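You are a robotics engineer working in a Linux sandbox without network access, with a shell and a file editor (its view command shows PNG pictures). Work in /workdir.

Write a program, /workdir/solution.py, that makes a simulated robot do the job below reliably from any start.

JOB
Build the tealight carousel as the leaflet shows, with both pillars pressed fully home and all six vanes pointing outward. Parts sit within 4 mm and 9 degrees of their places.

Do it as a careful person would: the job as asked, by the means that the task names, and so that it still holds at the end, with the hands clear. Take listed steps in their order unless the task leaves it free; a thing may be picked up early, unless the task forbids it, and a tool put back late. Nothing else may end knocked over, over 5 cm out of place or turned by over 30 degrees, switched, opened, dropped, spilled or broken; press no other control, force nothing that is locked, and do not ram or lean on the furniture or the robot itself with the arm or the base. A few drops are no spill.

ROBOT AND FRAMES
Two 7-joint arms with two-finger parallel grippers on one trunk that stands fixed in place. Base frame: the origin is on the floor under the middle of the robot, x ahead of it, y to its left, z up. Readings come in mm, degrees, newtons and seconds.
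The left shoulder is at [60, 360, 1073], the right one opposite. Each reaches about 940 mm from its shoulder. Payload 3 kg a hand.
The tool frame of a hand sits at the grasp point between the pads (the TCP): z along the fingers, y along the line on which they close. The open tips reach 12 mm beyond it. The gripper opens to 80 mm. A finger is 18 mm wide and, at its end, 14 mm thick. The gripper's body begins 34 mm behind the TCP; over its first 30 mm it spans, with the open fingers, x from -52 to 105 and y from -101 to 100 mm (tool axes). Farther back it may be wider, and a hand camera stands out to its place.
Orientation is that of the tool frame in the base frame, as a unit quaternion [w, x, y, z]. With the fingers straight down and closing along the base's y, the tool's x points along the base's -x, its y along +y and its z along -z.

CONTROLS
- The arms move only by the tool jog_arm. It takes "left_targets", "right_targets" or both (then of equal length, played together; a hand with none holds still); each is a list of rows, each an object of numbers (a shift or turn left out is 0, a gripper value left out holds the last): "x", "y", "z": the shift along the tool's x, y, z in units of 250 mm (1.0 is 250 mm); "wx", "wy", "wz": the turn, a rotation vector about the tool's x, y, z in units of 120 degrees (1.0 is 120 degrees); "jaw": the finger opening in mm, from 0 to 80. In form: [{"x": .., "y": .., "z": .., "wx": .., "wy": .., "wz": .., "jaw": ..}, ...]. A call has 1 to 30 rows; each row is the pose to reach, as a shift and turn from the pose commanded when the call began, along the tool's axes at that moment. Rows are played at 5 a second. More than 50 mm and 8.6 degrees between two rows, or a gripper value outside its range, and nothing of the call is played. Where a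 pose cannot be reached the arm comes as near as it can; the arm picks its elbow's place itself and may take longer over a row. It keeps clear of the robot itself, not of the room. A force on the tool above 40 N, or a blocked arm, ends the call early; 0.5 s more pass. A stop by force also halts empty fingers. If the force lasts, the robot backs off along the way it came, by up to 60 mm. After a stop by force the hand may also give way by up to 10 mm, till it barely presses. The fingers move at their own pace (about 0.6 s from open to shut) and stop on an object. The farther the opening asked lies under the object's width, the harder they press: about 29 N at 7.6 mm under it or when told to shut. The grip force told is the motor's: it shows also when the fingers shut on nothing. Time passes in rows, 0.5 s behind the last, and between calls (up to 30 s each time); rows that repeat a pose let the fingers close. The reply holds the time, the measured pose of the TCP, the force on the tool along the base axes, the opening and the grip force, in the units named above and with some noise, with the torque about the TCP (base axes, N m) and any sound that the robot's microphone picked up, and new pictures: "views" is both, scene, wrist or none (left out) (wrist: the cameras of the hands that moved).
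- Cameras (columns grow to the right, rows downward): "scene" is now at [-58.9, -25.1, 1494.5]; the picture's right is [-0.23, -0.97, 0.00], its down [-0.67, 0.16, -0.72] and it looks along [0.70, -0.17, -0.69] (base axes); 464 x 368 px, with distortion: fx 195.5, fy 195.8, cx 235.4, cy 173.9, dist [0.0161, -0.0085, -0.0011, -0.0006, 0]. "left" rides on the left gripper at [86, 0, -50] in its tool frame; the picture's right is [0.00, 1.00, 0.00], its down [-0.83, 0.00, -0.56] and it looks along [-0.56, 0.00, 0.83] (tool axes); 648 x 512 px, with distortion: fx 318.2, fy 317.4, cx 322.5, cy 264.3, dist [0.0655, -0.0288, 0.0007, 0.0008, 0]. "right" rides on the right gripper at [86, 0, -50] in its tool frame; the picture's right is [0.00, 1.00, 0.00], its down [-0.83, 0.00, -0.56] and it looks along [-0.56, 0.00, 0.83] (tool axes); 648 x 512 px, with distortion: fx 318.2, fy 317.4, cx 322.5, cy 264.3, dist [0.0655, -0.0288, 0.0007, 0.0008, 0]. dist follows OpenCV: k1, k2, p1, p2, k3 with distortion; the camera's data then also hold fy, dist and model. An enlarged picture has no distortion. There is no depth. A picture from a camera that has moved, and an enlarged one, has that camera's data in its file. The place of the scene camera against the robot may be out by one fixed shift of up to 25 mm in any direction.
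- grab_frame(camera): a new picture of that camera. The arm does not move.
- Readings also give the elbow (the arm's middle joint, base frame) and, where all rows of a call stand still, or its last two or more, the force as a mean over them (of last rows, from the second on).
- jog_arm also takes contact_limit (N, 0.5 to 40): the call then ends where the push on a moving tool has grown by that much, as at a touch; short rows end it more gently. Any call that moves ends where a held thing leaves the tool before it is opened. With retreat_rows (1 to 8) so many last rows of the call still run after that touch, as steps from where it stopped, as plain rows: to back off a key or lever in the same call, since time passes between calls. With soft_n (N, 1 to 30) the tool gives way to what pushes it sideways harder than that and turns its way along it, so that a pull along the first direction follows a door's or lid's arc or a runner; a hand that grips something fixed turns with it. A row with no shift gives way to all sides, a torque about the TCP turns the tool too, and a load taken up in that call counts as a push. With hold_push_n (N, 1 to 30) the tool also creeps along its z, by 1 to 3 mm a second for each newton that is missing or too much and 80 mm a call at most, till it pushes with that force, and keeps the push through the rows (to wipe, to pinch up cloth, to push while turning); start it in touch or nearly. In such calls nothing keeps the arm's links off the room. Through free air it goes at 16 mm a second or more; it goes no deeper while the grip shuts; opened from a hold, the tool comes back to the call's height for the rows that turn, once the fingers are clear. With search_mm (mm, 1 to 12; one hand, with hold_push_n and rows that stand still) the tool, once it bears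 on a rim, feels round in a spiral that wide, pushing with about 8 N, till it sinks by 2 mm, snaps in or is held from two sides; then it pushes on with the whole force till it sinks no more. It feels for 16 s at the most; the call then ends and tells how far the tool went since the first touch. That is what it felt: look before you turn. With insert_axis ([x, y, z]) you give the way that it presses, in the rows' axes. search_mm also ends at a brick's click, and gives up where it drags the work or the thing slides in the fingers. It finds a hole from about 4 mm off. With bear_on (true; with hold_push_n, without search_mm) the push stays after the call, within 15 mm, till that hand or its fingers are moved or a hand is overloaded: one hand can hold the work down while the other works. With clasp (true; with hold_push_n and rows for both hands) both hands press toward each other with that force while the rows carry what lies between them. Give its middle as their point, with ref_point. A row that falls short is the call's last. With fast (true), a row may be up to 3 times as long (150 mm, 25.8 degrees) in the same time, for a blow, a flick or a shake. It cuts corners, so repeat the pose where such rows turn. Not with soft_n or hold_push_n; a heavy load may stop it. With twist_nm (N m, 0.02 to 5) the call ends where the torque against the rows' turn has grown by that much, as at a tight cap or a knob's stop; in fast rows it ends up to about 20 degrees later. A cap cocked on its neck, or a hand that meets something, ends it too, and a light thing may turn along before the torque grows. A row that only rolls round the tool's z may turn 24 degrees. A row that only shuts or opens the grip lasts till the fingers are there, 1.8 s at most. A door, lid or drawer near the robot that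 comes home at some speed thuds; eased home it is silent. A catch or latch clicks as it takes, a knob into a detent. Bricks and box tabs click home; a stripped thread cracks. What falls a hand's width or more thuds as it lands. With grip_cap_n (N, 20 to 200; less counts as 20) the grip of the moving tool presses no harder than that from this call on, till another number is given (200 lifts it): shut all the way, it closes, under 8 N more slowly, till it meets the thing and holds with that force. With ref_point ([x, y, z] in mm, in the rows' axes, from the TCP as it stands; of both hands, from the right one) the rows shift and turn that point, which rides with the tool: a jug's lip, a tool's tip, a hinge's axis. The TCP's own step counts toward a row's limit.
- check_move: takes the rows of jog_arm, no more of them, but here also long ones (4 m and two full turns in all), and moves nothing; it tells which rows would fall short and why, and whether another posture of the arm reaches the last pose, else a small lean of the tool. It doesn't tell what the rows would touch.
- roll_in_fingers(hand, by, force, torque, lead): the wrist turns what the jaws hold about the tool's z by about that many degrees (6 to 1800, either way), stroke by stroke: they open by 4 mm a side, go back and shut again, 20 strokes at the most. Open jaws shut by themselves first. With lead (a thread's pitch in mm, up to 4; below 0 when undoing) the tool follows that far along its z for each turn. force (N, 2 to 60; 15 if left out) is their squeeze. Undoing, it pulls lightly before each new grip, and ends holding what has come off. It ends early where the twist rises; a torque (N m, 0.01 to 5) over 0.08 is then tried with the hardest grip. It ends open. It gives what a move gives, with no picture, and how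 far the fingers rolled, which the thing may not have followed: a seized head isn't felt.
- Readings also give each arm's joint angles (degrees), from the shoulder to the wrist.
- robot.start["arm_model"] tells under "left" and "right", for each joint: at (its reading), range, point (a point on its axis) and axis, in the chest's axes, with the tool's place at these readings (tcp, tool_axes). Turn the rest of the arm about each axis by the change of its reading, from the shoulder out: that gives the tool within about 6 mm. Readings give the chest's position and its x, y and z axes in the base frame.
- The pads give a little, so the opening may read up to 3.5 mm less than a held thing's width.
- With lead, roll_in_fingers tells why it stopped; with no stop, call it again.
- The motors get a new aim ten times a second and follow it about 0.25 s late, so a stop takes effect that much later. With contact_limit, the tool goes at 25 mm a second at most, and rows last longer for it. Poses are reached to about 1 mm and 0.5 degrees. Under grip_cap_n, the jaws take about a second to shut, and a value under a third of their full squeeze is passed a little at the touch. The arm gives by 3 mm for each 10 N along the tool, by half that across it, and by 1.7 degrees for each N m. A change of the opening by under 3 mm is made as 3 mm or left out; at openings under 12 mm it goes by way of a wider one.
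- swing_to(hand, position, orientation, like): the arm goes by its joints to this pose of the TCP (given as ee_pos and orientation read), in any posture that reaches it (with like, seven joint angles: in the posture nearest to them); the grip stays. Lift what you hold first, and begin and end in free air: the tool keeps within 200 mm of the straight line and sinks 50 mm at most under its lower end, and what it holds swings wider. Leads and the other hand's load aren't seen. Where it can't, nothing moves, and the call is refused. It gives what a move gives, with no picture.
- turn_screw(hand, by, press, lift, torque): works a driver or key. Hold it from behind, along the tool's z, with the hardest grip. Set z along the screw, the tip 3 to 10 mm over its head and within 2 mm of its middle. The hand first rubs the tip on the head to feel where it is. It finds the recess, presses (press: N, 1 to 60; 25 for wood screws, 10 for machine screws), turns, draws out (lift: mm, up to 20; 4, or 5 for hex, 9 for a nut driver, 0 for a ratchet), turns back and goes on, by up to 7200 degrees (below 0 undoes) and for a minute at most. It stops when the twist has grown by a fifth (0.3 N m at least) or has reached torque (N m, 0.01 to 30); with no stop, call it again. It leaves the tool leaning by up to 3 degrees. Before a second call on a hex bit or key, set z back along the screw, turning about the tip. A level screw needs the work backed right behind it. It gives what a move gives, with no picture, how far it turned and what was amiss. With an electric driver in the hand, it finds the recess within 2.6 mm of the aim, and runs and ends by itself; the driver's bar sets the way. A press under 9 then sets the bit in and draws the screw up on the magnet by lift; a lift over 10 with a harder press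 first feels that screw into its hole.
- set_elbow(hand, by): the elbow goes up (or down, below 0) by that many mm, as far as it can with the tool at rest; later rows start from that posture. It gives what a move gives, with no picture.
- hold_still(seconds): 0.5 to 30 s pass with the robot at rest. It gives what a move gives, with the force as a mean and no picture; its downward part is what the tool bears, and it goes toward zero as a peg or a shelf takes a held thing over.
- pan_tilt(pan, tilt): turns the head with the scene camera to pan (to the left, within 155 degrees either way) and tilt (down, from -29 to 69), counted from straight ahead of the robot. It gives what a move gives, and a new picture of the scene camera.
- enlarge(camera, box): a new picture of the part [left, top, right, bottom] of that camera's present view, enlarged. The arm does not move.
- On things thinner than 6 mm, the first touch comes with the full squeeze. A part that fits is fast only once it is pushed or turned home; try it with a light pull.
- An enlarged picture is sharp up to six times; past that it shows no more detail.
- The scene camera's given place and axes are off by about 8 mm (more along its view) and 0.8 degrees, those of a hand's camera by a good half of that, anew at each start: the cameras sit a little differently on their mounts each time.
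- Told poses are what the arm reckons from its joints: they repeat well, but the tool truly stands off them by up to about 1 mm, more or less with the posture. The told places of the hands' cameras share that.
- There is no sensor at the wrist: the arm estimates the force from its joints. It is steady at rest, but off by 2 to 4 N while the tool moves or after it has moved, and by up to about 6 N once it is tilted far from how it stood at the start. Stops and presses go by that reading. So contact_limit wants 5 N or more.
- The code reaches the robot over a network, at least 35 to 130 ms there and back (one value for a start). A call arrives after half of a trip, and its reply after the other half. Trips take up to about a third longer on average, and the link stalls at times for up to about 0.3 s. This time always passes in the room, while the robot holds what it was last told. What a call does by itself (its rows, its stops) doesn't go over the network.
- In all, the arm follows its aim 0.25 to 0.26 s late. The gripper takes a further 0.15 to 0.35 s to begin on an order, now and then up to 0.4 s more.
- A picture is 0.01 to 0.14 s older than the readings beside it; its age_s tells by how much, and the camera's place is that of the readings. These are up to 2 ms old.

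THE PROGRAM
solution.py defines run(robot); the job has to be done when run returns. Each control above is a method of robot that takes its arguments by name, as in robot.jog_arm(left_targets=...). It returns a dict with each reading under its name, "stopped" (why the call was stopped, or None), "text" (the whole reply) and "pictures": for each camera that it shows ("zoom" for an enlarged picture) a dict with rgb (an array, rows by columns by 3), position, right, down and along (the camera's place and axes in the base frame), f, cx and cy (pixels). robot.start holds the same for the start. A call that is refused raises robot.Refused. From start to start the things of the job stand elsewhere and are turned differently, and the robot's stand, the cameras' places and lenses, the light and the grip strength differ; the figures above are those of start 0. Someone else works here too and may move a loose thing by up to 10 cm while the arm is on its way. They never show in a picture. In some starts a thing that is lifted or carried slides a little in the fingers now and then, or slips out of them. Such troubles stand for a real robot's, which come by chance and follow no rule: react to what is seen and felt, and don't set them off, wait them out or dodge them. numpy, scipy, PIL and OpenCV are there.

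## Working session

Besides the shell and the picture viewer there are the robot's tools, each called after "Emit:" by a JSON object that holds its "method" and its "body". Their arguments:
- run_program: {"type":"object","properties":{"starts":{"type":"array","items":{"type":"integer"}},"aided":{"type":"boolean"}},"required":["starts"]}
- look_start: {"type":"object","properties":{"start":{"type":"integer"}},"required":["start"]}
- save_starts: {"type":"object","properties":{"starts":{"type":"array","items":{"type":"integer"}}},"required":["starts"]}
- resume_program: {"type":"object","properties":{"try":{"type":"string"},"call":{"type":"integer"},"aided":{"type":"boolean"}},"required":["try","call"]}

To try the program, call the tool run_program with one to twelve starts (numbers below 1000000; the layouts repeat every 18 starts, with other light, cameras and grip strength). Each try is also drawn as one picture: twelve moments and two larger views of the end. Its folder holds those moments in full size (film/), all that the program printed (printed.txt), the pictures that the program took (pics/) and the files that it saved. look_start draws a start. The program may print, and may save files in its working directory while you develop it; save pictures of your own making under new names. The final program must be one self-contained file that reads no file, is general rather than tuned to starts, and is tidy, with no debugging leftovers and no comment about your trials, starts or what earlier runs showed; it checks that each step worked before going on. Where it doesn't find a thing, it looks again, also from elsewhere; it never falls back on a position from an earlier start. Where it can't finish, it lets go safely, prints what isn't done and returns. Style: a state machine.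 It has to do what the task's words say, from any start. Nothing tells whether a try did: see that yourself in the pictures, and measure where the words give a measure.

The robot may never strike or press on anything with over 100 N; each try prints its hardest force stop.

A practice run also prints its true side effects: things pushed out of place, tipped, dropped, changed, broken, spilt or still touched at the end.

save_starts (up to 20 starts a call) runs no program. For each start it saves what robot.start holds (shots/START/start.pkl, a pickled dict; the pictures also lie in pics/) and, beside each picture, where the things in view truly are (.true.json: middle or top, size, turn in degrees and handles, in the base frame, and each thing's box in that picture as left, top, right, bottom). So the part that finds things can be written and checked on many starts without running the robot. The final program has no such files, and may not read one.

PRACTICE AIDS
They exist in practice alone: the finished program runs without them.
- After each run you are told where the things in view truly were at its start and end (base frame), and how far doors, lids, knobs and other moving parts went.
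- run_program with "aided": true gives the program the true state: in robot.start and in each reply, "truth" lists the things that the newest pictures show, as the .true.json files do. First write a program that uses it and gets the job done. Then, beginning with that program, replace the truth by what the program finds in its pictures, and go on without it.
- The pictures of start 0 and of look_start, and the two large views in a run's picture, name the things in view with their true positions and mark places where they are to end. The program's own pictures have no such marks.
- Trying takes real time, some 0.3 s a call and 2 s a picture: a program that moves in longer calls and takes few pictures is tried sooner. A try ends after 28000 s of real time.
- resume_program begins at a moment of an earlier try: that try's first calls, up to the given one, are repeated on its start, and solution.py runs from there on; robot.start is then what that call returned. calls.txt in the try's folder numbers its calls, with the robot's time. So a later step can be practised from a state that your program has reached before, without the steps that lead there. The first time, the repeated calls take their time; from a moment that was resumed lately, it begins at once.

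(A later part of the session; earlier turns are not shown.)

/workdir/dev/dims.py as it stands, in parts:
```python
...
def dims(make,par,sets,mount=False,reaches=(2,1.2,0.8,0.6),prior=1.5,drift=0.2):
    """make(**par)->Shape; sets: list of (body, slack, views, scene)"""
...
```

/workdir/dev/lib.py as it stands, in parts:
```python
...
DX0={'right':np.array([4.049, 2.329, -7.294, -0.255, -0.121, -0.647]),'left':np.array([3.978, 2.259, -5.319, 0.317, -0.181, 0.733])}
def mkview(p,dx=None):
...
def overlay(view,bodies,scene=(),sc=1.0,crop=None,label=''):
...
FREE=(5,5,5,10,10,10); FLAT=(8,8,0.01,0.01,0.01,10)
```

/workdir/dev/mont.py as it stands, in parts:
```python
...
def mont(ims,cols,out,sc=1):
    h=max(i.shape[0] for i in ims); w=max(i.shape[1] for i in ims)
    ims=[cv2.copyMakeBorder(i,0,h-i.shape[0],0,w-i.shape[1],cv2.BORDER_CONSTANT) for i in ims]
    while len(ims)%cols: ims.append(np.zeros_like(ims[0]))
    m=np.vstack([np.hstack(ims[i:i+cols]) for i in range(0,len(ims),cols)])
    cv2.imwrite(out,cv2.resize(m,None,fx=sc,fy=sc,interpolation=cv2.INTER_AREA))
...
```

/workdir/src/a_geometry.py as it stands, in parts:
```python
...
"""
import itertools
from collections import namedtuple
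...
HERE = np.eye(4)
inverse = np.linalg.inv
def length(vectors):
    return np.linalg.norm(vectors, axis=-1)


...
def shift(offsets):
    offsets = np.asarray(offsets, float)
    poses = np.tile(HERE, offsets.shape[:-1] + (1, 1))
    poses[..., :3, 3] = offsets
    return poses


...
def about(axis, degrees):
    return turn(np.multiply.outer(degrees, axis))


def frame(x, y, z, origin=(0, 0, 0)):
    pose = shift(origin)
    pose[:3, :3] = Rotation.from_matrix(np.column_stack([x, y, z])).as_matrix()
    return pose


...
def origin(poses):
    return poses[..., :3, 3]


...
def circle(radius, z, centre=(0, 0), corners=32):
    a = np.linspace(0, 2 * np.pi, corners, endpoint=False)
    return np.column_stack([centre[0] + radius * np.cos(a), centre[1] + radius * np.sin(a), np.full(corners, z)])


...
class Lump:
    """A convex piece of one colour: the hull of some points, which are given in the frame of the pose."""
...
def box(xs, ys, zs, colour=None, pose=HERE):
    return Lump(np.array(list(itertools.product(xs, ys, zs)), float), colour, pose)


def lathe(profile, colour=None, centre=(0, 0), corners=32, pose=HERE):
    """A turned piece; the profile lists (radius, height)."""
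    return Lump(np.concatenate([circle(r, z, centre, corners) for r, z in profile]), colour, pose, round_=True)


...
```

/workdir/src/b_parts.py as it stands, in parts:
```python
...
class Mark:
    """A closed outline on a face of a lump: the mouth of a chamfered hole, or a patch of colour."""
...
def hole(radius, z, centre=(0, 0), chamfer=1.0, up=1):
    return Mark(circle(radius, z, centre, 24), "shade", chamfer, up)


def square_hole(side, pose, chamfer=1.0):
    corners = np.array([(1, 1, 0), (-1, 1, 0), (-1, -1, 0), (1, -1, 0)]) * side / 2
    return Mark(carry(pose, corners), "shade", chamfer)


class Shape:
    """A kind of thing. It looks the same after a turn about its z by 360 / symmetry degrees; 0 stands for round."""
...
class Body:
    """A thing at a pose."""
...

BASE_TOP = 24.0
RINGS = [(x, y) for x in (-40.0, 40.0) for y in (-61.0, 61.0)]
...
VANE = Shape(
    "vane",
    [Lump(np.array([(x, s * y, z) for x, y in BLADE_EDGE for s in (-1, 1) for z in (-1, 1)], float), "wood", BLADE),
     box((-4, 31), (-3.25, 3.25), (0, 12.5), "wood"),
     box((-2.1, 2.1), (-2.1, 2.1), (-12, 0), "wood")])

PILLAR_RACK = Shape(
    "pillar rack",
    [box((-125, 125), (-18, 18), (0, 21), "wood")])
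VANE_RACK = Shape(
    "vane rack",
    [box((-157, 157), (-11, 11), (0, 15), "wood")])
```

View /workdir/pics/m.png

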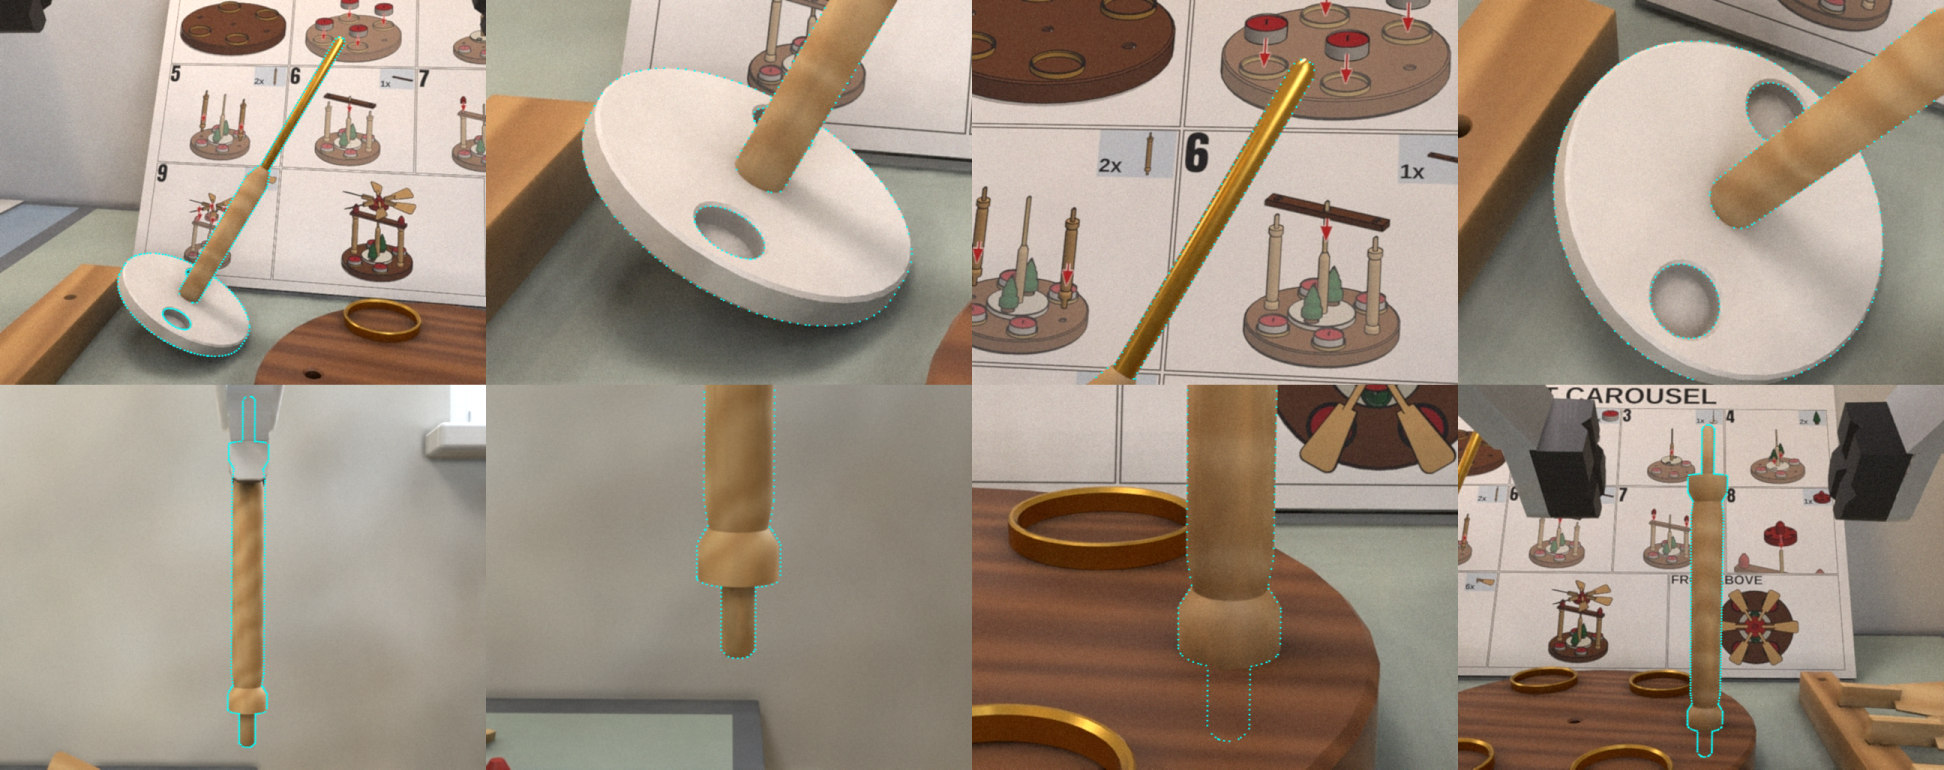

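```bash
cd /workdir; cat >> src/b_parts.py <<'E'

PAD_TIP = 12.0
PALM = [box((-20, 20), (-101, 101), (-105, -34)),
        box((-53, -20), (-16, 16), (-78, -44)),
        lathe([(44, -270), (44, -105)], corners=16),
        box((-25, 25), (-92, 60), (-150, -105))]
CAMERA_MOUNT = [box((73, 107), (-14, 14), (-78, -45)),
                box((-35, 35), (-8, 8), (-7, 7), pose=shift((50, 0, -82)) @ about(Y, -24.0))]


def finger(side, opening):
    pose = about(Z, 90.0 - 90 * side) @ shift((0, opening / 2, 0))
    return [box((-9, 9), (0, 14), (-5.5, PAD_TIP), pose=pose),
            box((-10, 10), (-4, 4), (-11, 11), pose=pose @ shift((0, 16, -14)) @ about(X, 30.0)),
            box((-10.5, 10.5), (9, 26), (-34, -22), pose=pose)]


@functools.cache
def hand_shape(opening, camera=True):
    return Shape("hand", finger(1, opening) + finger(-1, opening) + PALM + CAMERA_MOUNT * camera)
E
sed -i 's/^import itertools/import functools\nimport itertools/' src/a_geometry.py
cat > dev/t5.py <<'E'
exec(open('/workdir/dev/dims.py').read())
DX={'right':np.array([4.05,2.0,-7.5,-0.33,-0.12,-0.6]),'left':DX0['left']}
ims=[]
vs=[mkview(f'runs/008_start0/{n}',DX) for n in ['vane0_0','vane1_0','vane2_0','vane_u','vane_t']]
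for v in vs:
    e,E=v.raw['other']; v.pose=inverse(frame(*E.T,e))@v.pose
v=mkview('runs/008_start0/v_held',DX); v.pose=inverse(v.tool)@v.pose; vs.append(v)
H=Body(hand_shape(6,False),HERE)
best=None
for sx in (1,-1):
  for pit in (10,16):
    b=Body(VANE,about(Z,90.-90*sx)@about(X,180.)@shift((0,0,-4))@about(Y,-float(pit))@shift((-21,0,-6)))
    s=fit({b:FREE},vs,[H],(8,6,3,1.5),drift={'left':1})[0][b]; print(s)
    if best is None or s>best[0]: best=s,b.pose
b.pose=best[1]; fit({b:FREE},vs,[H],(2,1.5),drift={'left':1})
def make(x0,x1,w,h,pw,pl,zb,a,t,xa,ya,xb,yb,xc,yc,xd,yd):
    B=shift((0,0,zb))@about(X,a)
    return Shape('v',[Lump(np.array([(x,s*y,z) for x,y in[(xa,ya),(xb,yb),(xc,yc),(xd,yd)] for s in(-1,1) for z in(-t,t)]),'wood',B),box((x0,x1),(-w,w),(0,h),'wood'),box((-pw,pw),(-pw,pw),(-pl,0),'wood')])
par=dict(x0=-4,x1=31,w=3.25,h=12.5,pw=2.1,pl=12,zb=6.25,a=30,t=1,xa=26,ya=8,xb=82,yb=19,xc=87,yc=18,xd=90,yd=14)
sets=[(b,FREE,vs,[H])]
for nm,c,yaw in [('v_pre',(724,-413,755),-90.)]:
    pass
dims(make,par,sets,reaches=(4,3,2,1.2,.8),prior=3,drift=0.8)
ims+=[overlay(v,[b,],[H]) for v in vs]
mont(ims,3,'pics/m.png',0.9)
E
time python3 dev/t5.py
```

```text
0.6466826235365244
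0.7977527950900861
0.5884359911970112
0.6170213219726034
{'x0': '-3.71+-0.10', 'x1': '31.92+-0.42', 'w': '3.22+-0.07', 'h': '12.78+-0.13', 'pw': '2.33+-0.03', 'pl': '12.99+-0.14', 'zb': '6.20+-0.14', 'a': '27.75+-0.37', 't': '0.90+-0.04', 'xa': '32.01+-0.32', 'ya': '10.31+-0.10', 'xb': '82.95+-0.36', 'yb': '18.75+-0.09', 'xc': '87.29+-0.40', 'yc': '16.67+-0.29', 'xd': '89.72+-0.18', 'yd': '12.36+-0.36'}
pieces [(0, 918, 0.01, 0.07), (1, 252, 0.01, 0.1), (2, 259, -0.01, 0.06)]
pose [-19.98  -1.19  11.17] [-171.64    6.02   27.72]
real	0m3.987s
user	0m6.768s
sys	0m0.064s
```

View /workdir/pics/m.png

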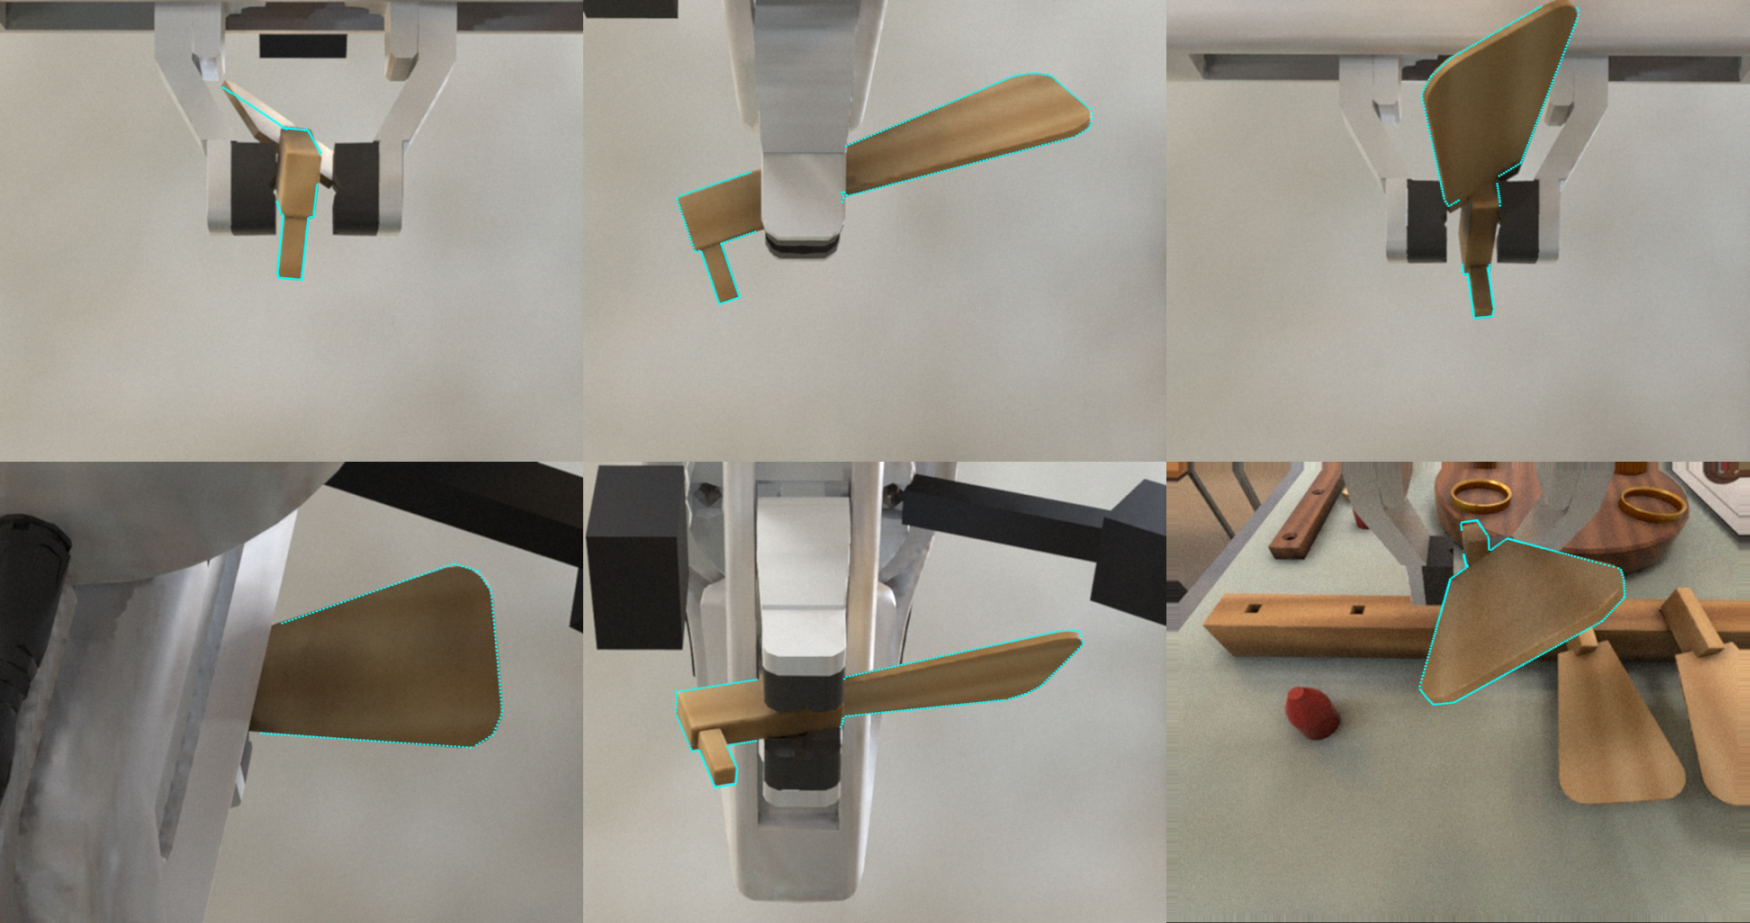

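```bash
cd /workdir; ls runs/004_start0/*.pkl | xargs -n1 basename | tr '\n' ' '; cat > dev/t5.py <<'E'
exec(open('/workdir/dev/dims.py').read())
DX={'right':np.array([4.05,2.0,-7.5,-0.33,-0.12,-0.6]),'left':DX0['left']}
ims=[]; FL=(4,4,0.3,0.01,0.01,10)
V=lambda *n:[mkview('runs/'+k,DX) for k in n]
vs=V(*[f'005_start0/hub{i}' for i in range(9)],'004_start0/hub','004_start0/hub2')
b=Body(HUB,shift((615,105,740))@about(Z,-40.)); print(fit({b:FL},vs,[],(4,2,1))[0])
def make(R,h,c,rk,zk,rt,zt,rs,side,ch):
    return Shape('h',[lathe([(R,0),(R,h-c),(R-c,h)],'red',corners=48),lathe([(rk,h),(rk,zk),(rt,zt)],'red')],[square_hole(side,s,ch) for s in about(Z,np.arange(0,360,60.))@shift((rs,0,h))])
dims(make,dict(R=28.7,h=14,c=1,rk=8,zk=34,rt=4,zt=40,rs=21.5,side=5,ch=1),[(b,FL,vs,[])],mount=True)
ims+=[overlay(v,[b]) for v in (vs[0],vs[1],vs[-2],vs[-1])]
vs=V('004_start0/tree'); b=Body(TREE,shift((688,31,740))); print(fit({b:FL},vs,[],(4,2,1))[0])
def make(r0,z0,r1,z1,r2,z2,r3,z3,r4,z4,r5,r6,z6):
    return Shape('t',[lathe([(r1,z0),(r1,z1),(r2,z2)],'green'),lathe([(r3,z2),(r3,z3),(r4,z4)],'green'),lathe([(r5,z4),(r6,z6)],'green'),lathe([(r0,0),(r0,z0)],'walnut')])
dims(make,dict(r0=8.3,z0=13,r1=13.4,z1=22,r2=8.5,z2=30,r3=10.5,z3=37,r4=5.5,z4=45,r5=7.5,r6=.8,z6=63.5),[(b,(1,1,.3,.01,.01,.01),vs,[])]); ims.append(overlay(vs[0],[b]))
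vs=V('004_start0/fin','004_start0/fin2'); b=Body(FINIAL,shift((647,-279,740))); print(fit({b:FL},vs,[],(4,2,1))[0])
dims(lambda r0,z0,r1,z1,r2,z2:Shape('f',[lathe([(r0,0),(r0,z0),(r1,z1),(r2,z2)],'red')]),dict(r0=9,z0=13,r1=8.3,z1=17,r2=3.1,z2=26),[(b,(1,1,.3,.01,.01,.01),vs,[])]); ims.append(overlay(vs[1],[b]))
vs=V('004_start0/tea'); b=Body(TEALIGHT,shift((593,-102,740))); print(fit({b:FL},vs,[],(4,2,1))[0],origin(b.pose))
if length(origin(b.pose)-(593,-102,740))>3: b.pose=shift((675,-94,740)); print(fit({b:FL},vs,[],(4,2,1))[0])
dims(lambda r0,h,r1:Shape('f',[lathe([(r0,0),(r0,h)],'metal')],[Mark(circle(r1,h),'red')]),dict(r0=19,h=11,r1=18.7),[(b,(1,1,.3,.01,.01,.01),vs,[])]); ims.append(overlay(vs[0],[b]))
vs=V('004_start0/beam','004_start0/beam1','004_start0/beam2'); b=Body(BEAM,shift((600,-245,740))@about(Z,-90.)); print(fit({b:FL},vs,[],(4,2,1))[0],origin(b.pose))
dims(lambda L,W,H,r0,r1,c,px:Shape('f',[box((-L,L),(-W,W),(0,H),'walnut')],[hole(r,H,(x,0),c) for r,x in((r1,-px),(r0,0),(r1,px))]),dict(L=86,W=11,H=10,r0=3.3,r1=3.3,c=2,px=72),[(b,(1,1,.3,.01,.01,1),vs,[])]); ims+=[overlay(v,[b]) for v in vs]
# pads
def make(hx,t,z0,cx,cz):
    pts=np.array([(s*x,y,z) for s in(-1,1) for y in(0,t) for x,z in((hx,z0),(hx,12-cz),(hx-cx*0.3,12-cz*0.3),(hx-cx,12))])
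    return Shape('p',[Lump(pts,'black',about(Z,a)@shift((0,40,0))) for a in(0.,180.)])
par=dict(hx=9,t=8.5,z0=-5,cx=3,cz=3); P=make(**par)
vs=V(*[f'005_start0/fing{i}' for i in (1,2)])
for v in vs: e,E=v.raw['other']; v.pose=inverse(frame(*E.T,e))@v.pose
own=V('005_start0/own0','005_start0/own1','005_start0/own2','004_start0/base1','009_start0/p_in3')[:4]
for v in own: v.pose=inverse(v.tool)@v.pose
b=Body(P,HERE); b2=Body(P,HERE); print(fit({b:(1,1,1,.3,.3,.3)},vs,[],(2,1))[0]); 
dims(make,par,[(b,(1,1,1,.3,.3,.3),vs,[]),(b2,(1,1,1,.3,.3,.3),own,[])],drift=0.4); ims+=[overlay(vs[0],[b]),overlay(own[0],[b2],sc=2,crop=20)[:,:648]]
mont(ims,4,'pics/m.png',0.75)
E
time python3 dev/t5.py
```

```text
base0.pkl base1.pkl base10.pkl base11.pkl base2.pkl base3.pkl base4.pkl base5.pkl base6.pkl base7.pkl base8.pkl base9.pkl beam.pkl beam1.pkl beam2.pkl fin.pkl fin2.pkl hole.pkl hub.pkl hub2.pkl ph.pkl pil.pkl pil1.pkl pil2.pkl ring.pkl tea.pkl tree.pkl v0.pkl v1.pkl v2.pkl v3.pkl v4.pkl {<__main__.Body object at 0x7f03591a2ba0>: np.float64(0.84284884503094)}
{'R': '28.94+-0.07', 'h': '15.02+-0.13', 'c': '1.12+-0.17', 'rk': '7.96+-0.10', 'zk': '33.01+-0.31', 'rt': '3.95+-0.27', 'zt': '38.98+-0.24', 'rs': '21.97+-0.05', 'side': '5.22+-0.02', 'ch': '1.04+-0.14'}
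mount L,R [[-1.37 -0.43 -1.58 -0.15  0.29 -0.95]
 [-0.   -0.    0.    0.    0.   -0.  ]]
pieces [(0, 1552, -0.0, 0.03), (1, 69, 0.0, 0.01), (2, 311, 0.0, 0.02), (3, 296, 0.0, 0.02), (4, 341, 0.0, 0.02), (5, 349, -0.01, 0.03), (6, 344, -0.0, 0.02), (7, 331, -0.0, 0.02)]
pose [614.52 105.25 741.17] [ -0.     0.   -40.42]
{<__main__.Body object at 0x7f03591ebc50>: np.float64(0.7599388915313106)}
{'r0': '8.71+-0.13', 'z0': '13.33+-0.15', 'r1': '13.36+-0.13', 'z1': '22.91+-0.49', 'r2': '8.35+-0.45', 'z2': '30.97+-0.34', 'r3': '10.48+-0.12', 'z3': '37.26+-0.45', 'r4': '5.61+-0.33', 'z4': '45.92+-0.32', 'r5': '7.42+-0.18', 'r6': '0.19+-0.26', 'z6': '63.12+-0.49'}
pieces [(0, 88, 0.01, 0.1), (1, 52, -0.01, 0.1), (2, 65, 0.02, 0.12), (3, 58, -0.03, 0.06)]
pose [687.08  31.21 740.01] [ 0.   -0.    0.54]
{<__main__.Body object at 0x7f03591ebd90>: np.float64(1.0)}
{'r0': '8.97+-0.03', 'z0': '12.77+-0.40', 'r1': '7.99+-0.12', 'z1': '17.80+-0.28', 'r2': '3.02+-0.14', 'z2': '25.77+-0.13'}
pieces [(0, 800, 0.0, 0.02)]
pose [ 646.3  -278.71  740.03] [-0.   -0.   -3.83]
{<__main__.Body object at 0x7f03745af490>: np.float64(0.8483240115766724)} [ 595.94 -102.71  739.96]
{<__main__.Body object at 0x7f03745af490>: np.float64(0.5618154176821312)}
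{'r0': '18.97+-0.80', 'h': '10.79+-0.84', 'r1': '18.86+-1.28'}
pieces [(0, 32, -0.02, 0.03), (1, 11, -0.03, 0.07)]
pose [668.7  -89.64 739.82] [ 0.   -0.   -1.28]
{<__main__.Body object at 0x7f03587e16e0>: np.float64(0.947082286870822)} [ 599.62 -245.34  739.75]
{'L': '86.07+-0.53', 'W': '10.81+-0.09', 'H': '9.01+-1.14', 'r0': '3.31+-0.06', 'r1': '3.27+-0.05', 'c': '1.57+-0.35', 'px': '72.15+-0.44'}
pieces [(0, 439, -0.01, 0.03), (1, 82, -0.02, 0.09), (2, 82, 0.01, 0.05), (3, 35, 0.03, 0.05)]
pose [ 599.42 -245.39  739.77] [ -0.     0.   -89.97]
{<__main__.Body object at 0x7f035878ed50>: np.float64(0.799871793249622)}
{'hx': '9.22+-0.06', 't': '8.87+-0.05', 'z0': '-4.99+-0.07', 'cx': '3.63+-0.24', 'cz': '6.38+-0.31'}
pieces [(0, 1066, -0.02, 0.09), (1, 1027, 0.01, 0.13)]
pose [-0.8  -0.12 -0.08] [0.95 0.   0.15]
pose [ 0.56  0.08 -0.05] [ 0.02 -0.13 -0.04]
real	0m12.454s
user	0m19.340s
sys	0m0.190s
```

View /workdir/pics/m.png

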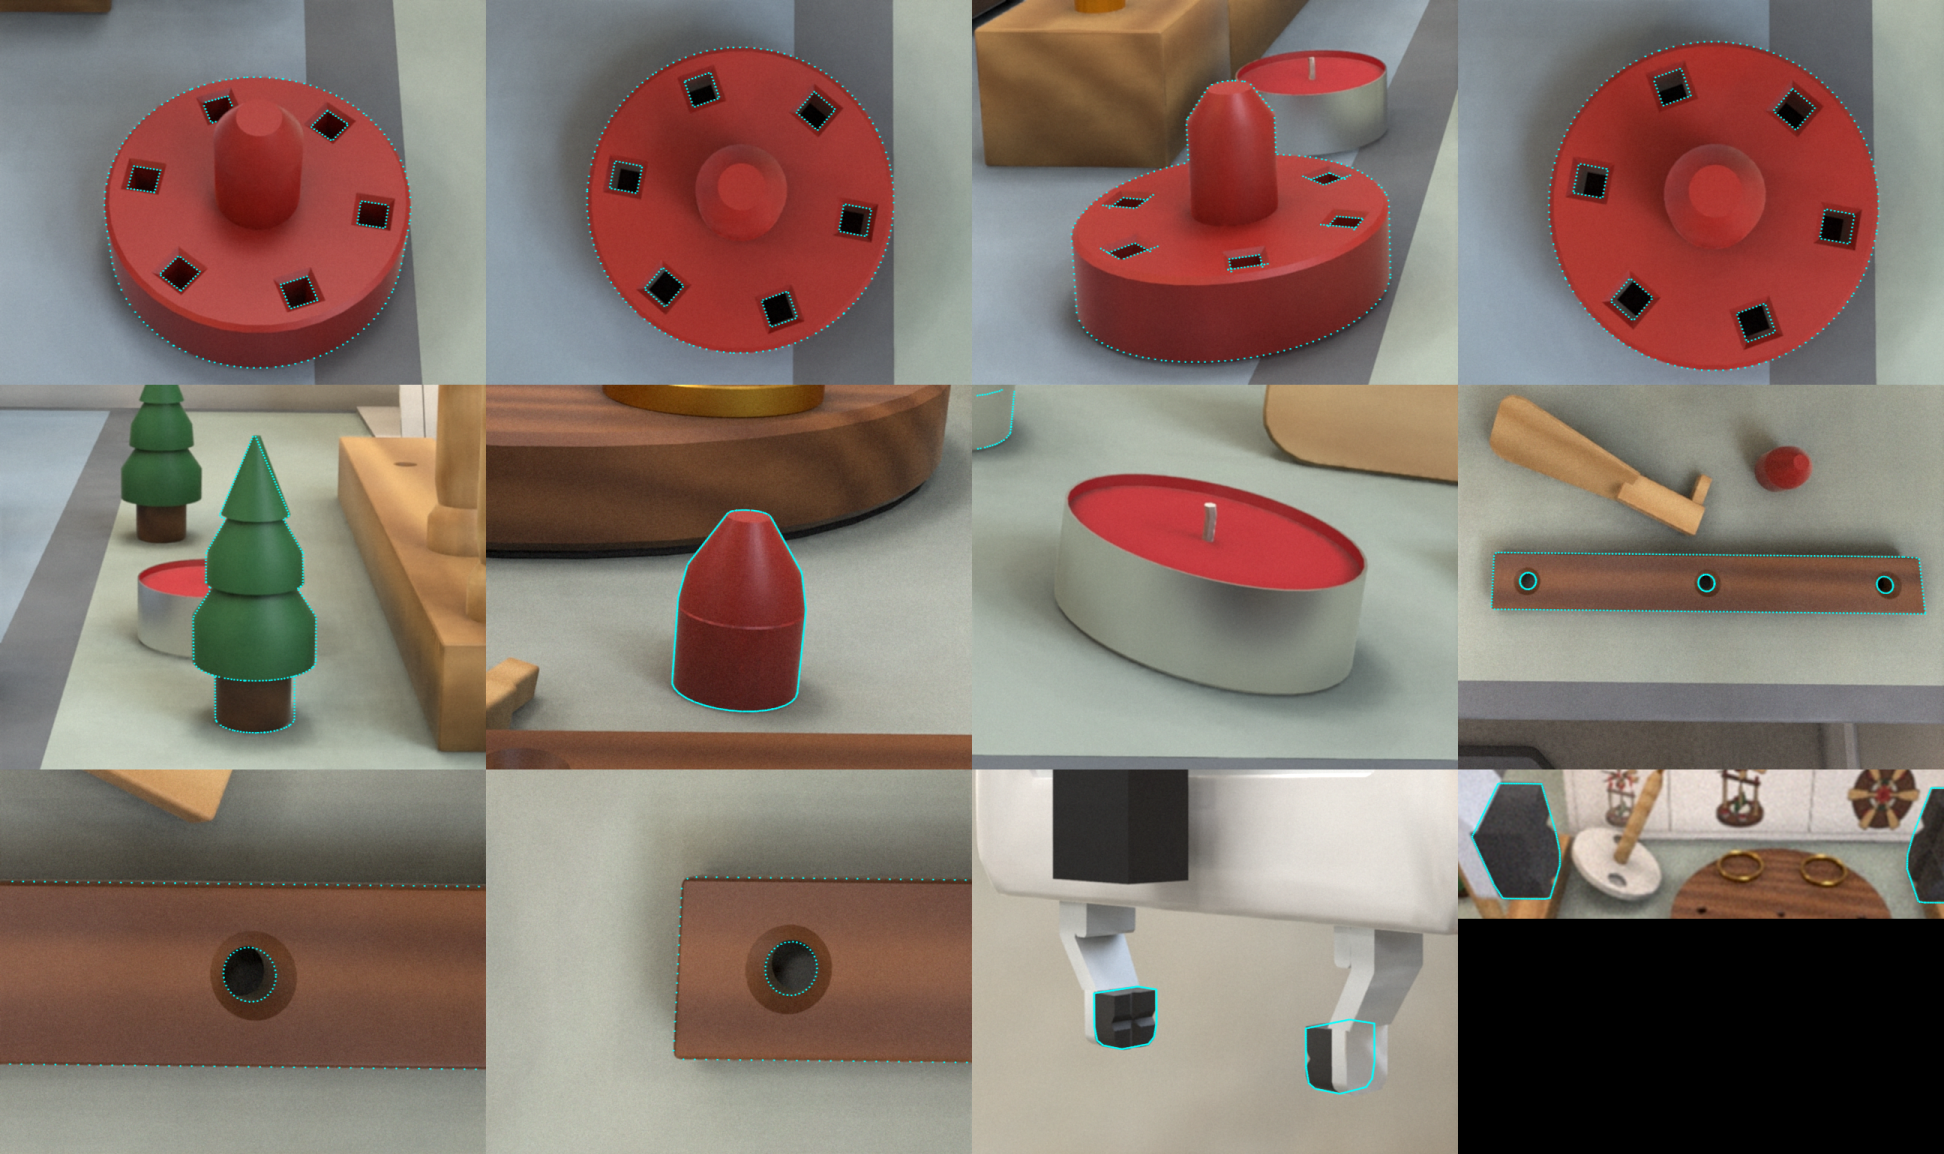

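```bash
cd /workdir; python3 - <<'E'
p='src/b_parts.py'; t=open(p).read()
a=t.index('BASE_TOP = 24.0'); b=t.index('PILLAR_RACK = Shape(')
t=t[:a]+'''BASE_TOP = 24.3
RINGS = [(x, y) for x in (-40.0, 40.0) for y in (-61.0, 61.0)]
PILLAR_X = 72.0
BASE = Shape(
    "base",
    [lathe([(98, 1), (99.7, 3.8), (99.7, BASE_TOP - 2), (97.4, BASE_TOP)], "walnut", corners=48)]
    + [lathe([(21.7, BASE_TOP), (21.7, BASE_TOP + 5.5)], "brass", ring) for ring in RINGS],
    [hole(3, BASE_TOP, (0, 0), 1.5)] + [hole(4.05, BASE_TOP, (x, 0), 1.5) for x in (-PILLAR_X, PILLAR_X)],
    symmetry=2)

CUP_TOP = 13.0
TEALIGHT = Shape(
    "tealight",
    [lathe([(19, 0), (19, CUP_TOP)], "metal"), lathe([(0.7, CUP_TOP), (0.7, 16)], corners=8)],
    [Mark(circle(18.7, CUP_TOP), "red")],
    symmetry=0)

DISC_TOP, TREE_X, SPINDLE_TOP = 32.5, 30.0, 210.0
TURNTABLE = Shape(
    "turntable",
    [lathe([(43, DISC_TOP - 9), (44, DISC_TOP - 8), (44, DISC_TOP - 1), (43, DISC_TOP)], "white", corners=48),
     lathe([(7, DISC_TOP), (7, 117.7), (3.6, 127)], "wood"),
     lathe([(2.8, 127), (2.8, SPINDLE_TOP - 2.3), (1.5, SPINDLE_TOP)], "brass", corners=16),
     lathe([(1.5, 0), (2.8, 2), (2.8, DISC_TOP - 9)], "brass", corners=16)],
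    [hole(9, DISC_TOP, (x, 0), 0.8) for x in (-TREE_X, TREE_X)],
    symmetry=2)

TREE = Shape(
    "tree",
    [lathe([(13.4, 13.3), (13.4, 23), (8.4, 31)], "green"),
     lathe([(10.5, 31), (10.5, 37.3), (5.6, 46)], "green"),
     lathe([(7.4, 46), (0.3, 63.3)], "green"),
     lathe([(7.8, 0), (8.6, 0.8), (8.6, 13.3)], "walnut")],
    symmetry=0)

PILLAR_HEIGHT = 128.0
PILLAR = Shape(
    "pillar",
    [lathe([(6.9, 11), (8, 18), (8, 110), (7, 117)], "wood"),
     lathe([(9.5, 0), (9.5, 7.8), (7.7, 11)], "wood"),
     lathe([(7.4, 117), (9.5, 120.3), (9.5, PILLAR_HEIGHT)], "wood"),
     lathe([(3, PILLAR_HEIGHT), (3, 149), (1.7, 150.3)], "wood", corners=16),
     lathe([(2.6, -17.8), (4, -16.4), (4, 0)], "wood", corners=16)],
    symmetry=0)

BEAM_TOP = 10.0
BEAM = Shape(
    "beam",
    [box((-86, 86), (-10.8, 10.8), (0, BEAM_TOP), "walnut")],
    [hole(3.3, z, (x, 0), 1.8, up) for x in (-PILLAR_X, 0, PILLAR_X) for z, up in ((BEAM_TOP, 1), (0, -1))],
    symmetry=2)

FINIAL = Shape("finial", [lathe([(9, 0), (9, 12.9), (8, 18), (3, 26)], "red")], symmetry=0)

HUB_TOP = 16.0
VANE_SEATS = about(Z, np.arange(0, 360, 60.0)) @ shift((22, 0, HUB_TOP))
HUB = Shape(
    "hub",
    [lathe([(28, 0), (29, 1), (29, HUB_TOP - 1), (28, HUB_TOP)], "red", corners=48),
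     lathe([(8, HUB_TOP), (8, 34), (4, 40)], "red")],
    [square_hole(5.2, seat) for seat in VANE_SEATS],
    symmetry=6)

BLADE = shift((0, 0, 6.3)) @ about(X, 28.0)
BLADE_EDGE = [(32, 10.3), (83, 18.8), (87.3, 16.7), (89.8, 12.4)]
VANE = Shape(
    "vane",
    [Lump(np.array([(x, s * y, z) for x, y in BLADE_EDGE for s in (-1, 1) for z in (-0.9, 0.9)]), "wood", BLADE),
     box((-3.8, 35), (-3.25, 3.25), (0, 12.8), "wood"),
     box((-2.35, 2.35), (-2.35, 2.35), (-13, 0), "wood")])

'''+t[b:]
t+='''

PAD_EDGE = [(9.2, -5), (9.2, 5.6), (8.1, 10.1), (5.6, PAD_TIP)]
OPEN_PADS = Shape("pads", [
    Lump(np.array([(s * x, y, z) for x, z in PAD_EDGE for s in (-1, 1) for y in (40, 48.9)]), "black", about(Z, side))
    for side in (0.0, 180.0)])
'''
open(p,'w').write(t)
E
cat > dev/t5.py <<'E'
exec(open('/workdir/dev/dims.py').read())
DX={'right':np.array([4.05,2.0,-7.5,-0.33,-0.12,-0.6]),'left':DX0['left']}
ims=[]; FL=(4,4,0.3,0.01,0.01,10)
V=lambda *n:[mkview('runs/'+k,DX) for k in n]
vs=V('004_start0/tea'); b=Body(TEALIGHT,shift((592.3,-102,740))); 
vs2=V('004_start0/tree'); b2=Body(TEALIGHT,shift((747.3,41,740))); T=Body(TREE,shift((687.1,31.2,740)))
vs3=V('004_start0/hub'); b3=Body(TEALIGHT,shift((700.5,109,740))); 
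F2=(.7,.7,.2,.01,.01,.01)
dims(lambda r0,h,r1,c:Shape('f',[lathe([(r0-c,0),(r0,c),(r0,h)],'metal')],[Mark(circle(r1,h),'red')]),dict(r0=19,h=14,r1=18.7,c=.5),[(b,F2,vs,[]),(b2,F2,vs2,[T]),(b3,F2,vs3,[])],reaches=(3,2,1,.6,.4)); ims+=[overlay(vs[0],[b]),overlay(vs2[0],[b2])]
vs=[mkview(f'surv/0/s{i}',DX) for i in range(9)]
b=Body(PILLAR_RACK,shift((790,-25,740))); print(fit({b:(5,5,.1,.01,.01,1)},vs,[],(8,4,2))[0])
dims(lambda L,W,H,x0,r:Shape('f',[box((-L,L),(-W,W),(0,H),'wood')],[hole(r,H,(x0,0),1)]),dict(L=125,W=18,H=21,x0=75,r=3),[(b,(5,5,.1,.01,.01,1),vs,[])],reaches=(5,3,2,1.5),prior=4); ims+=[overlay(vs[i],[b],sc=2,crop=20)[:512,:648] for i in(3,8)]
b=Body(VANE_RACK,shift((748,-414,740))); print(fit({b:(5,5,.1,.01,.01,1)},vs,[],(8,4,2))[0]); vs+=V('008_start0/v_pre','008_start0/v_held')
dims(lambda L,W,H,x0,p:Shape('f',[box((-L,L),(-W,W),(0,H),'wood')],[square_hole(5.2,shift((x0+p*k,0,H))) for k in (0,1,5)]),dict(L=157,W=11,H=15,x0=-128,p=52),[(b,(5,5,.1,.01,.01,1),vs,[])],reaches=(5,3,2,1.5),prior=4); ims+=[overlay(vs[i],[b],sc=1.5,crop=20)[:512,:648] for i in(4,-1)]
mont(ims,3,'pics/m.png',0.9)
E
time python3 dev/t5.py
```

```text
{'r0': '18.40+-0.09', 'h': '14.56+-0.15', 'r1': '18.26+-0.08', 'c': '-0.88+-0.18'}
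pieces [(0, 549, 0.02, 0.11), (1, 433, 0.0, 0.11)]
pose [591.13 -99.6  739.57] [ 0.  0. -0.]
pose [747.79  40.82 740.17] [ 0. -0. -0.]
pose [700.68 109.42 740.05] [-0.  0.  0.]
{<__main__.Body object at 0x7f24352ed5b0>: np.float64(0.7085413919394404)}
{'L': '123.85+-0.05', 'W': '17.49+-0.03', 'H': '23.79+-0.10', 'x0': '70.02+-0.08', 'r': '3.49+-0.05'}
pieces [(0, 2629, 0.02, 0.27), (1, 251, -0.03, 0.36)]
pose [792.85 -26.13 739.96] [-0.   -0.06 -0.85]
{<__main__.Body object at 0x7f243529a330>: np.float64(0.4321784284763824)}
{'L': '153.90+-0.11', 'W': '9.47+-0.03', 'H': '22.72+-0.10', 'x0': '-126.66+-0.13', 'p': '52.23+-0.04'}
pieces [(0, 2138, -0.07, 0.38), (1, 220, -0.17, 1.05), (2, 225, -0.3, 1.01), (3, 156, -0.38, 1.11)]
pose [ 746.37 -412.74  738.89] [-0.01 -0.01 -0.07]
real	0m8.392s
user	0m15.168s
sys	0m0.144s
```

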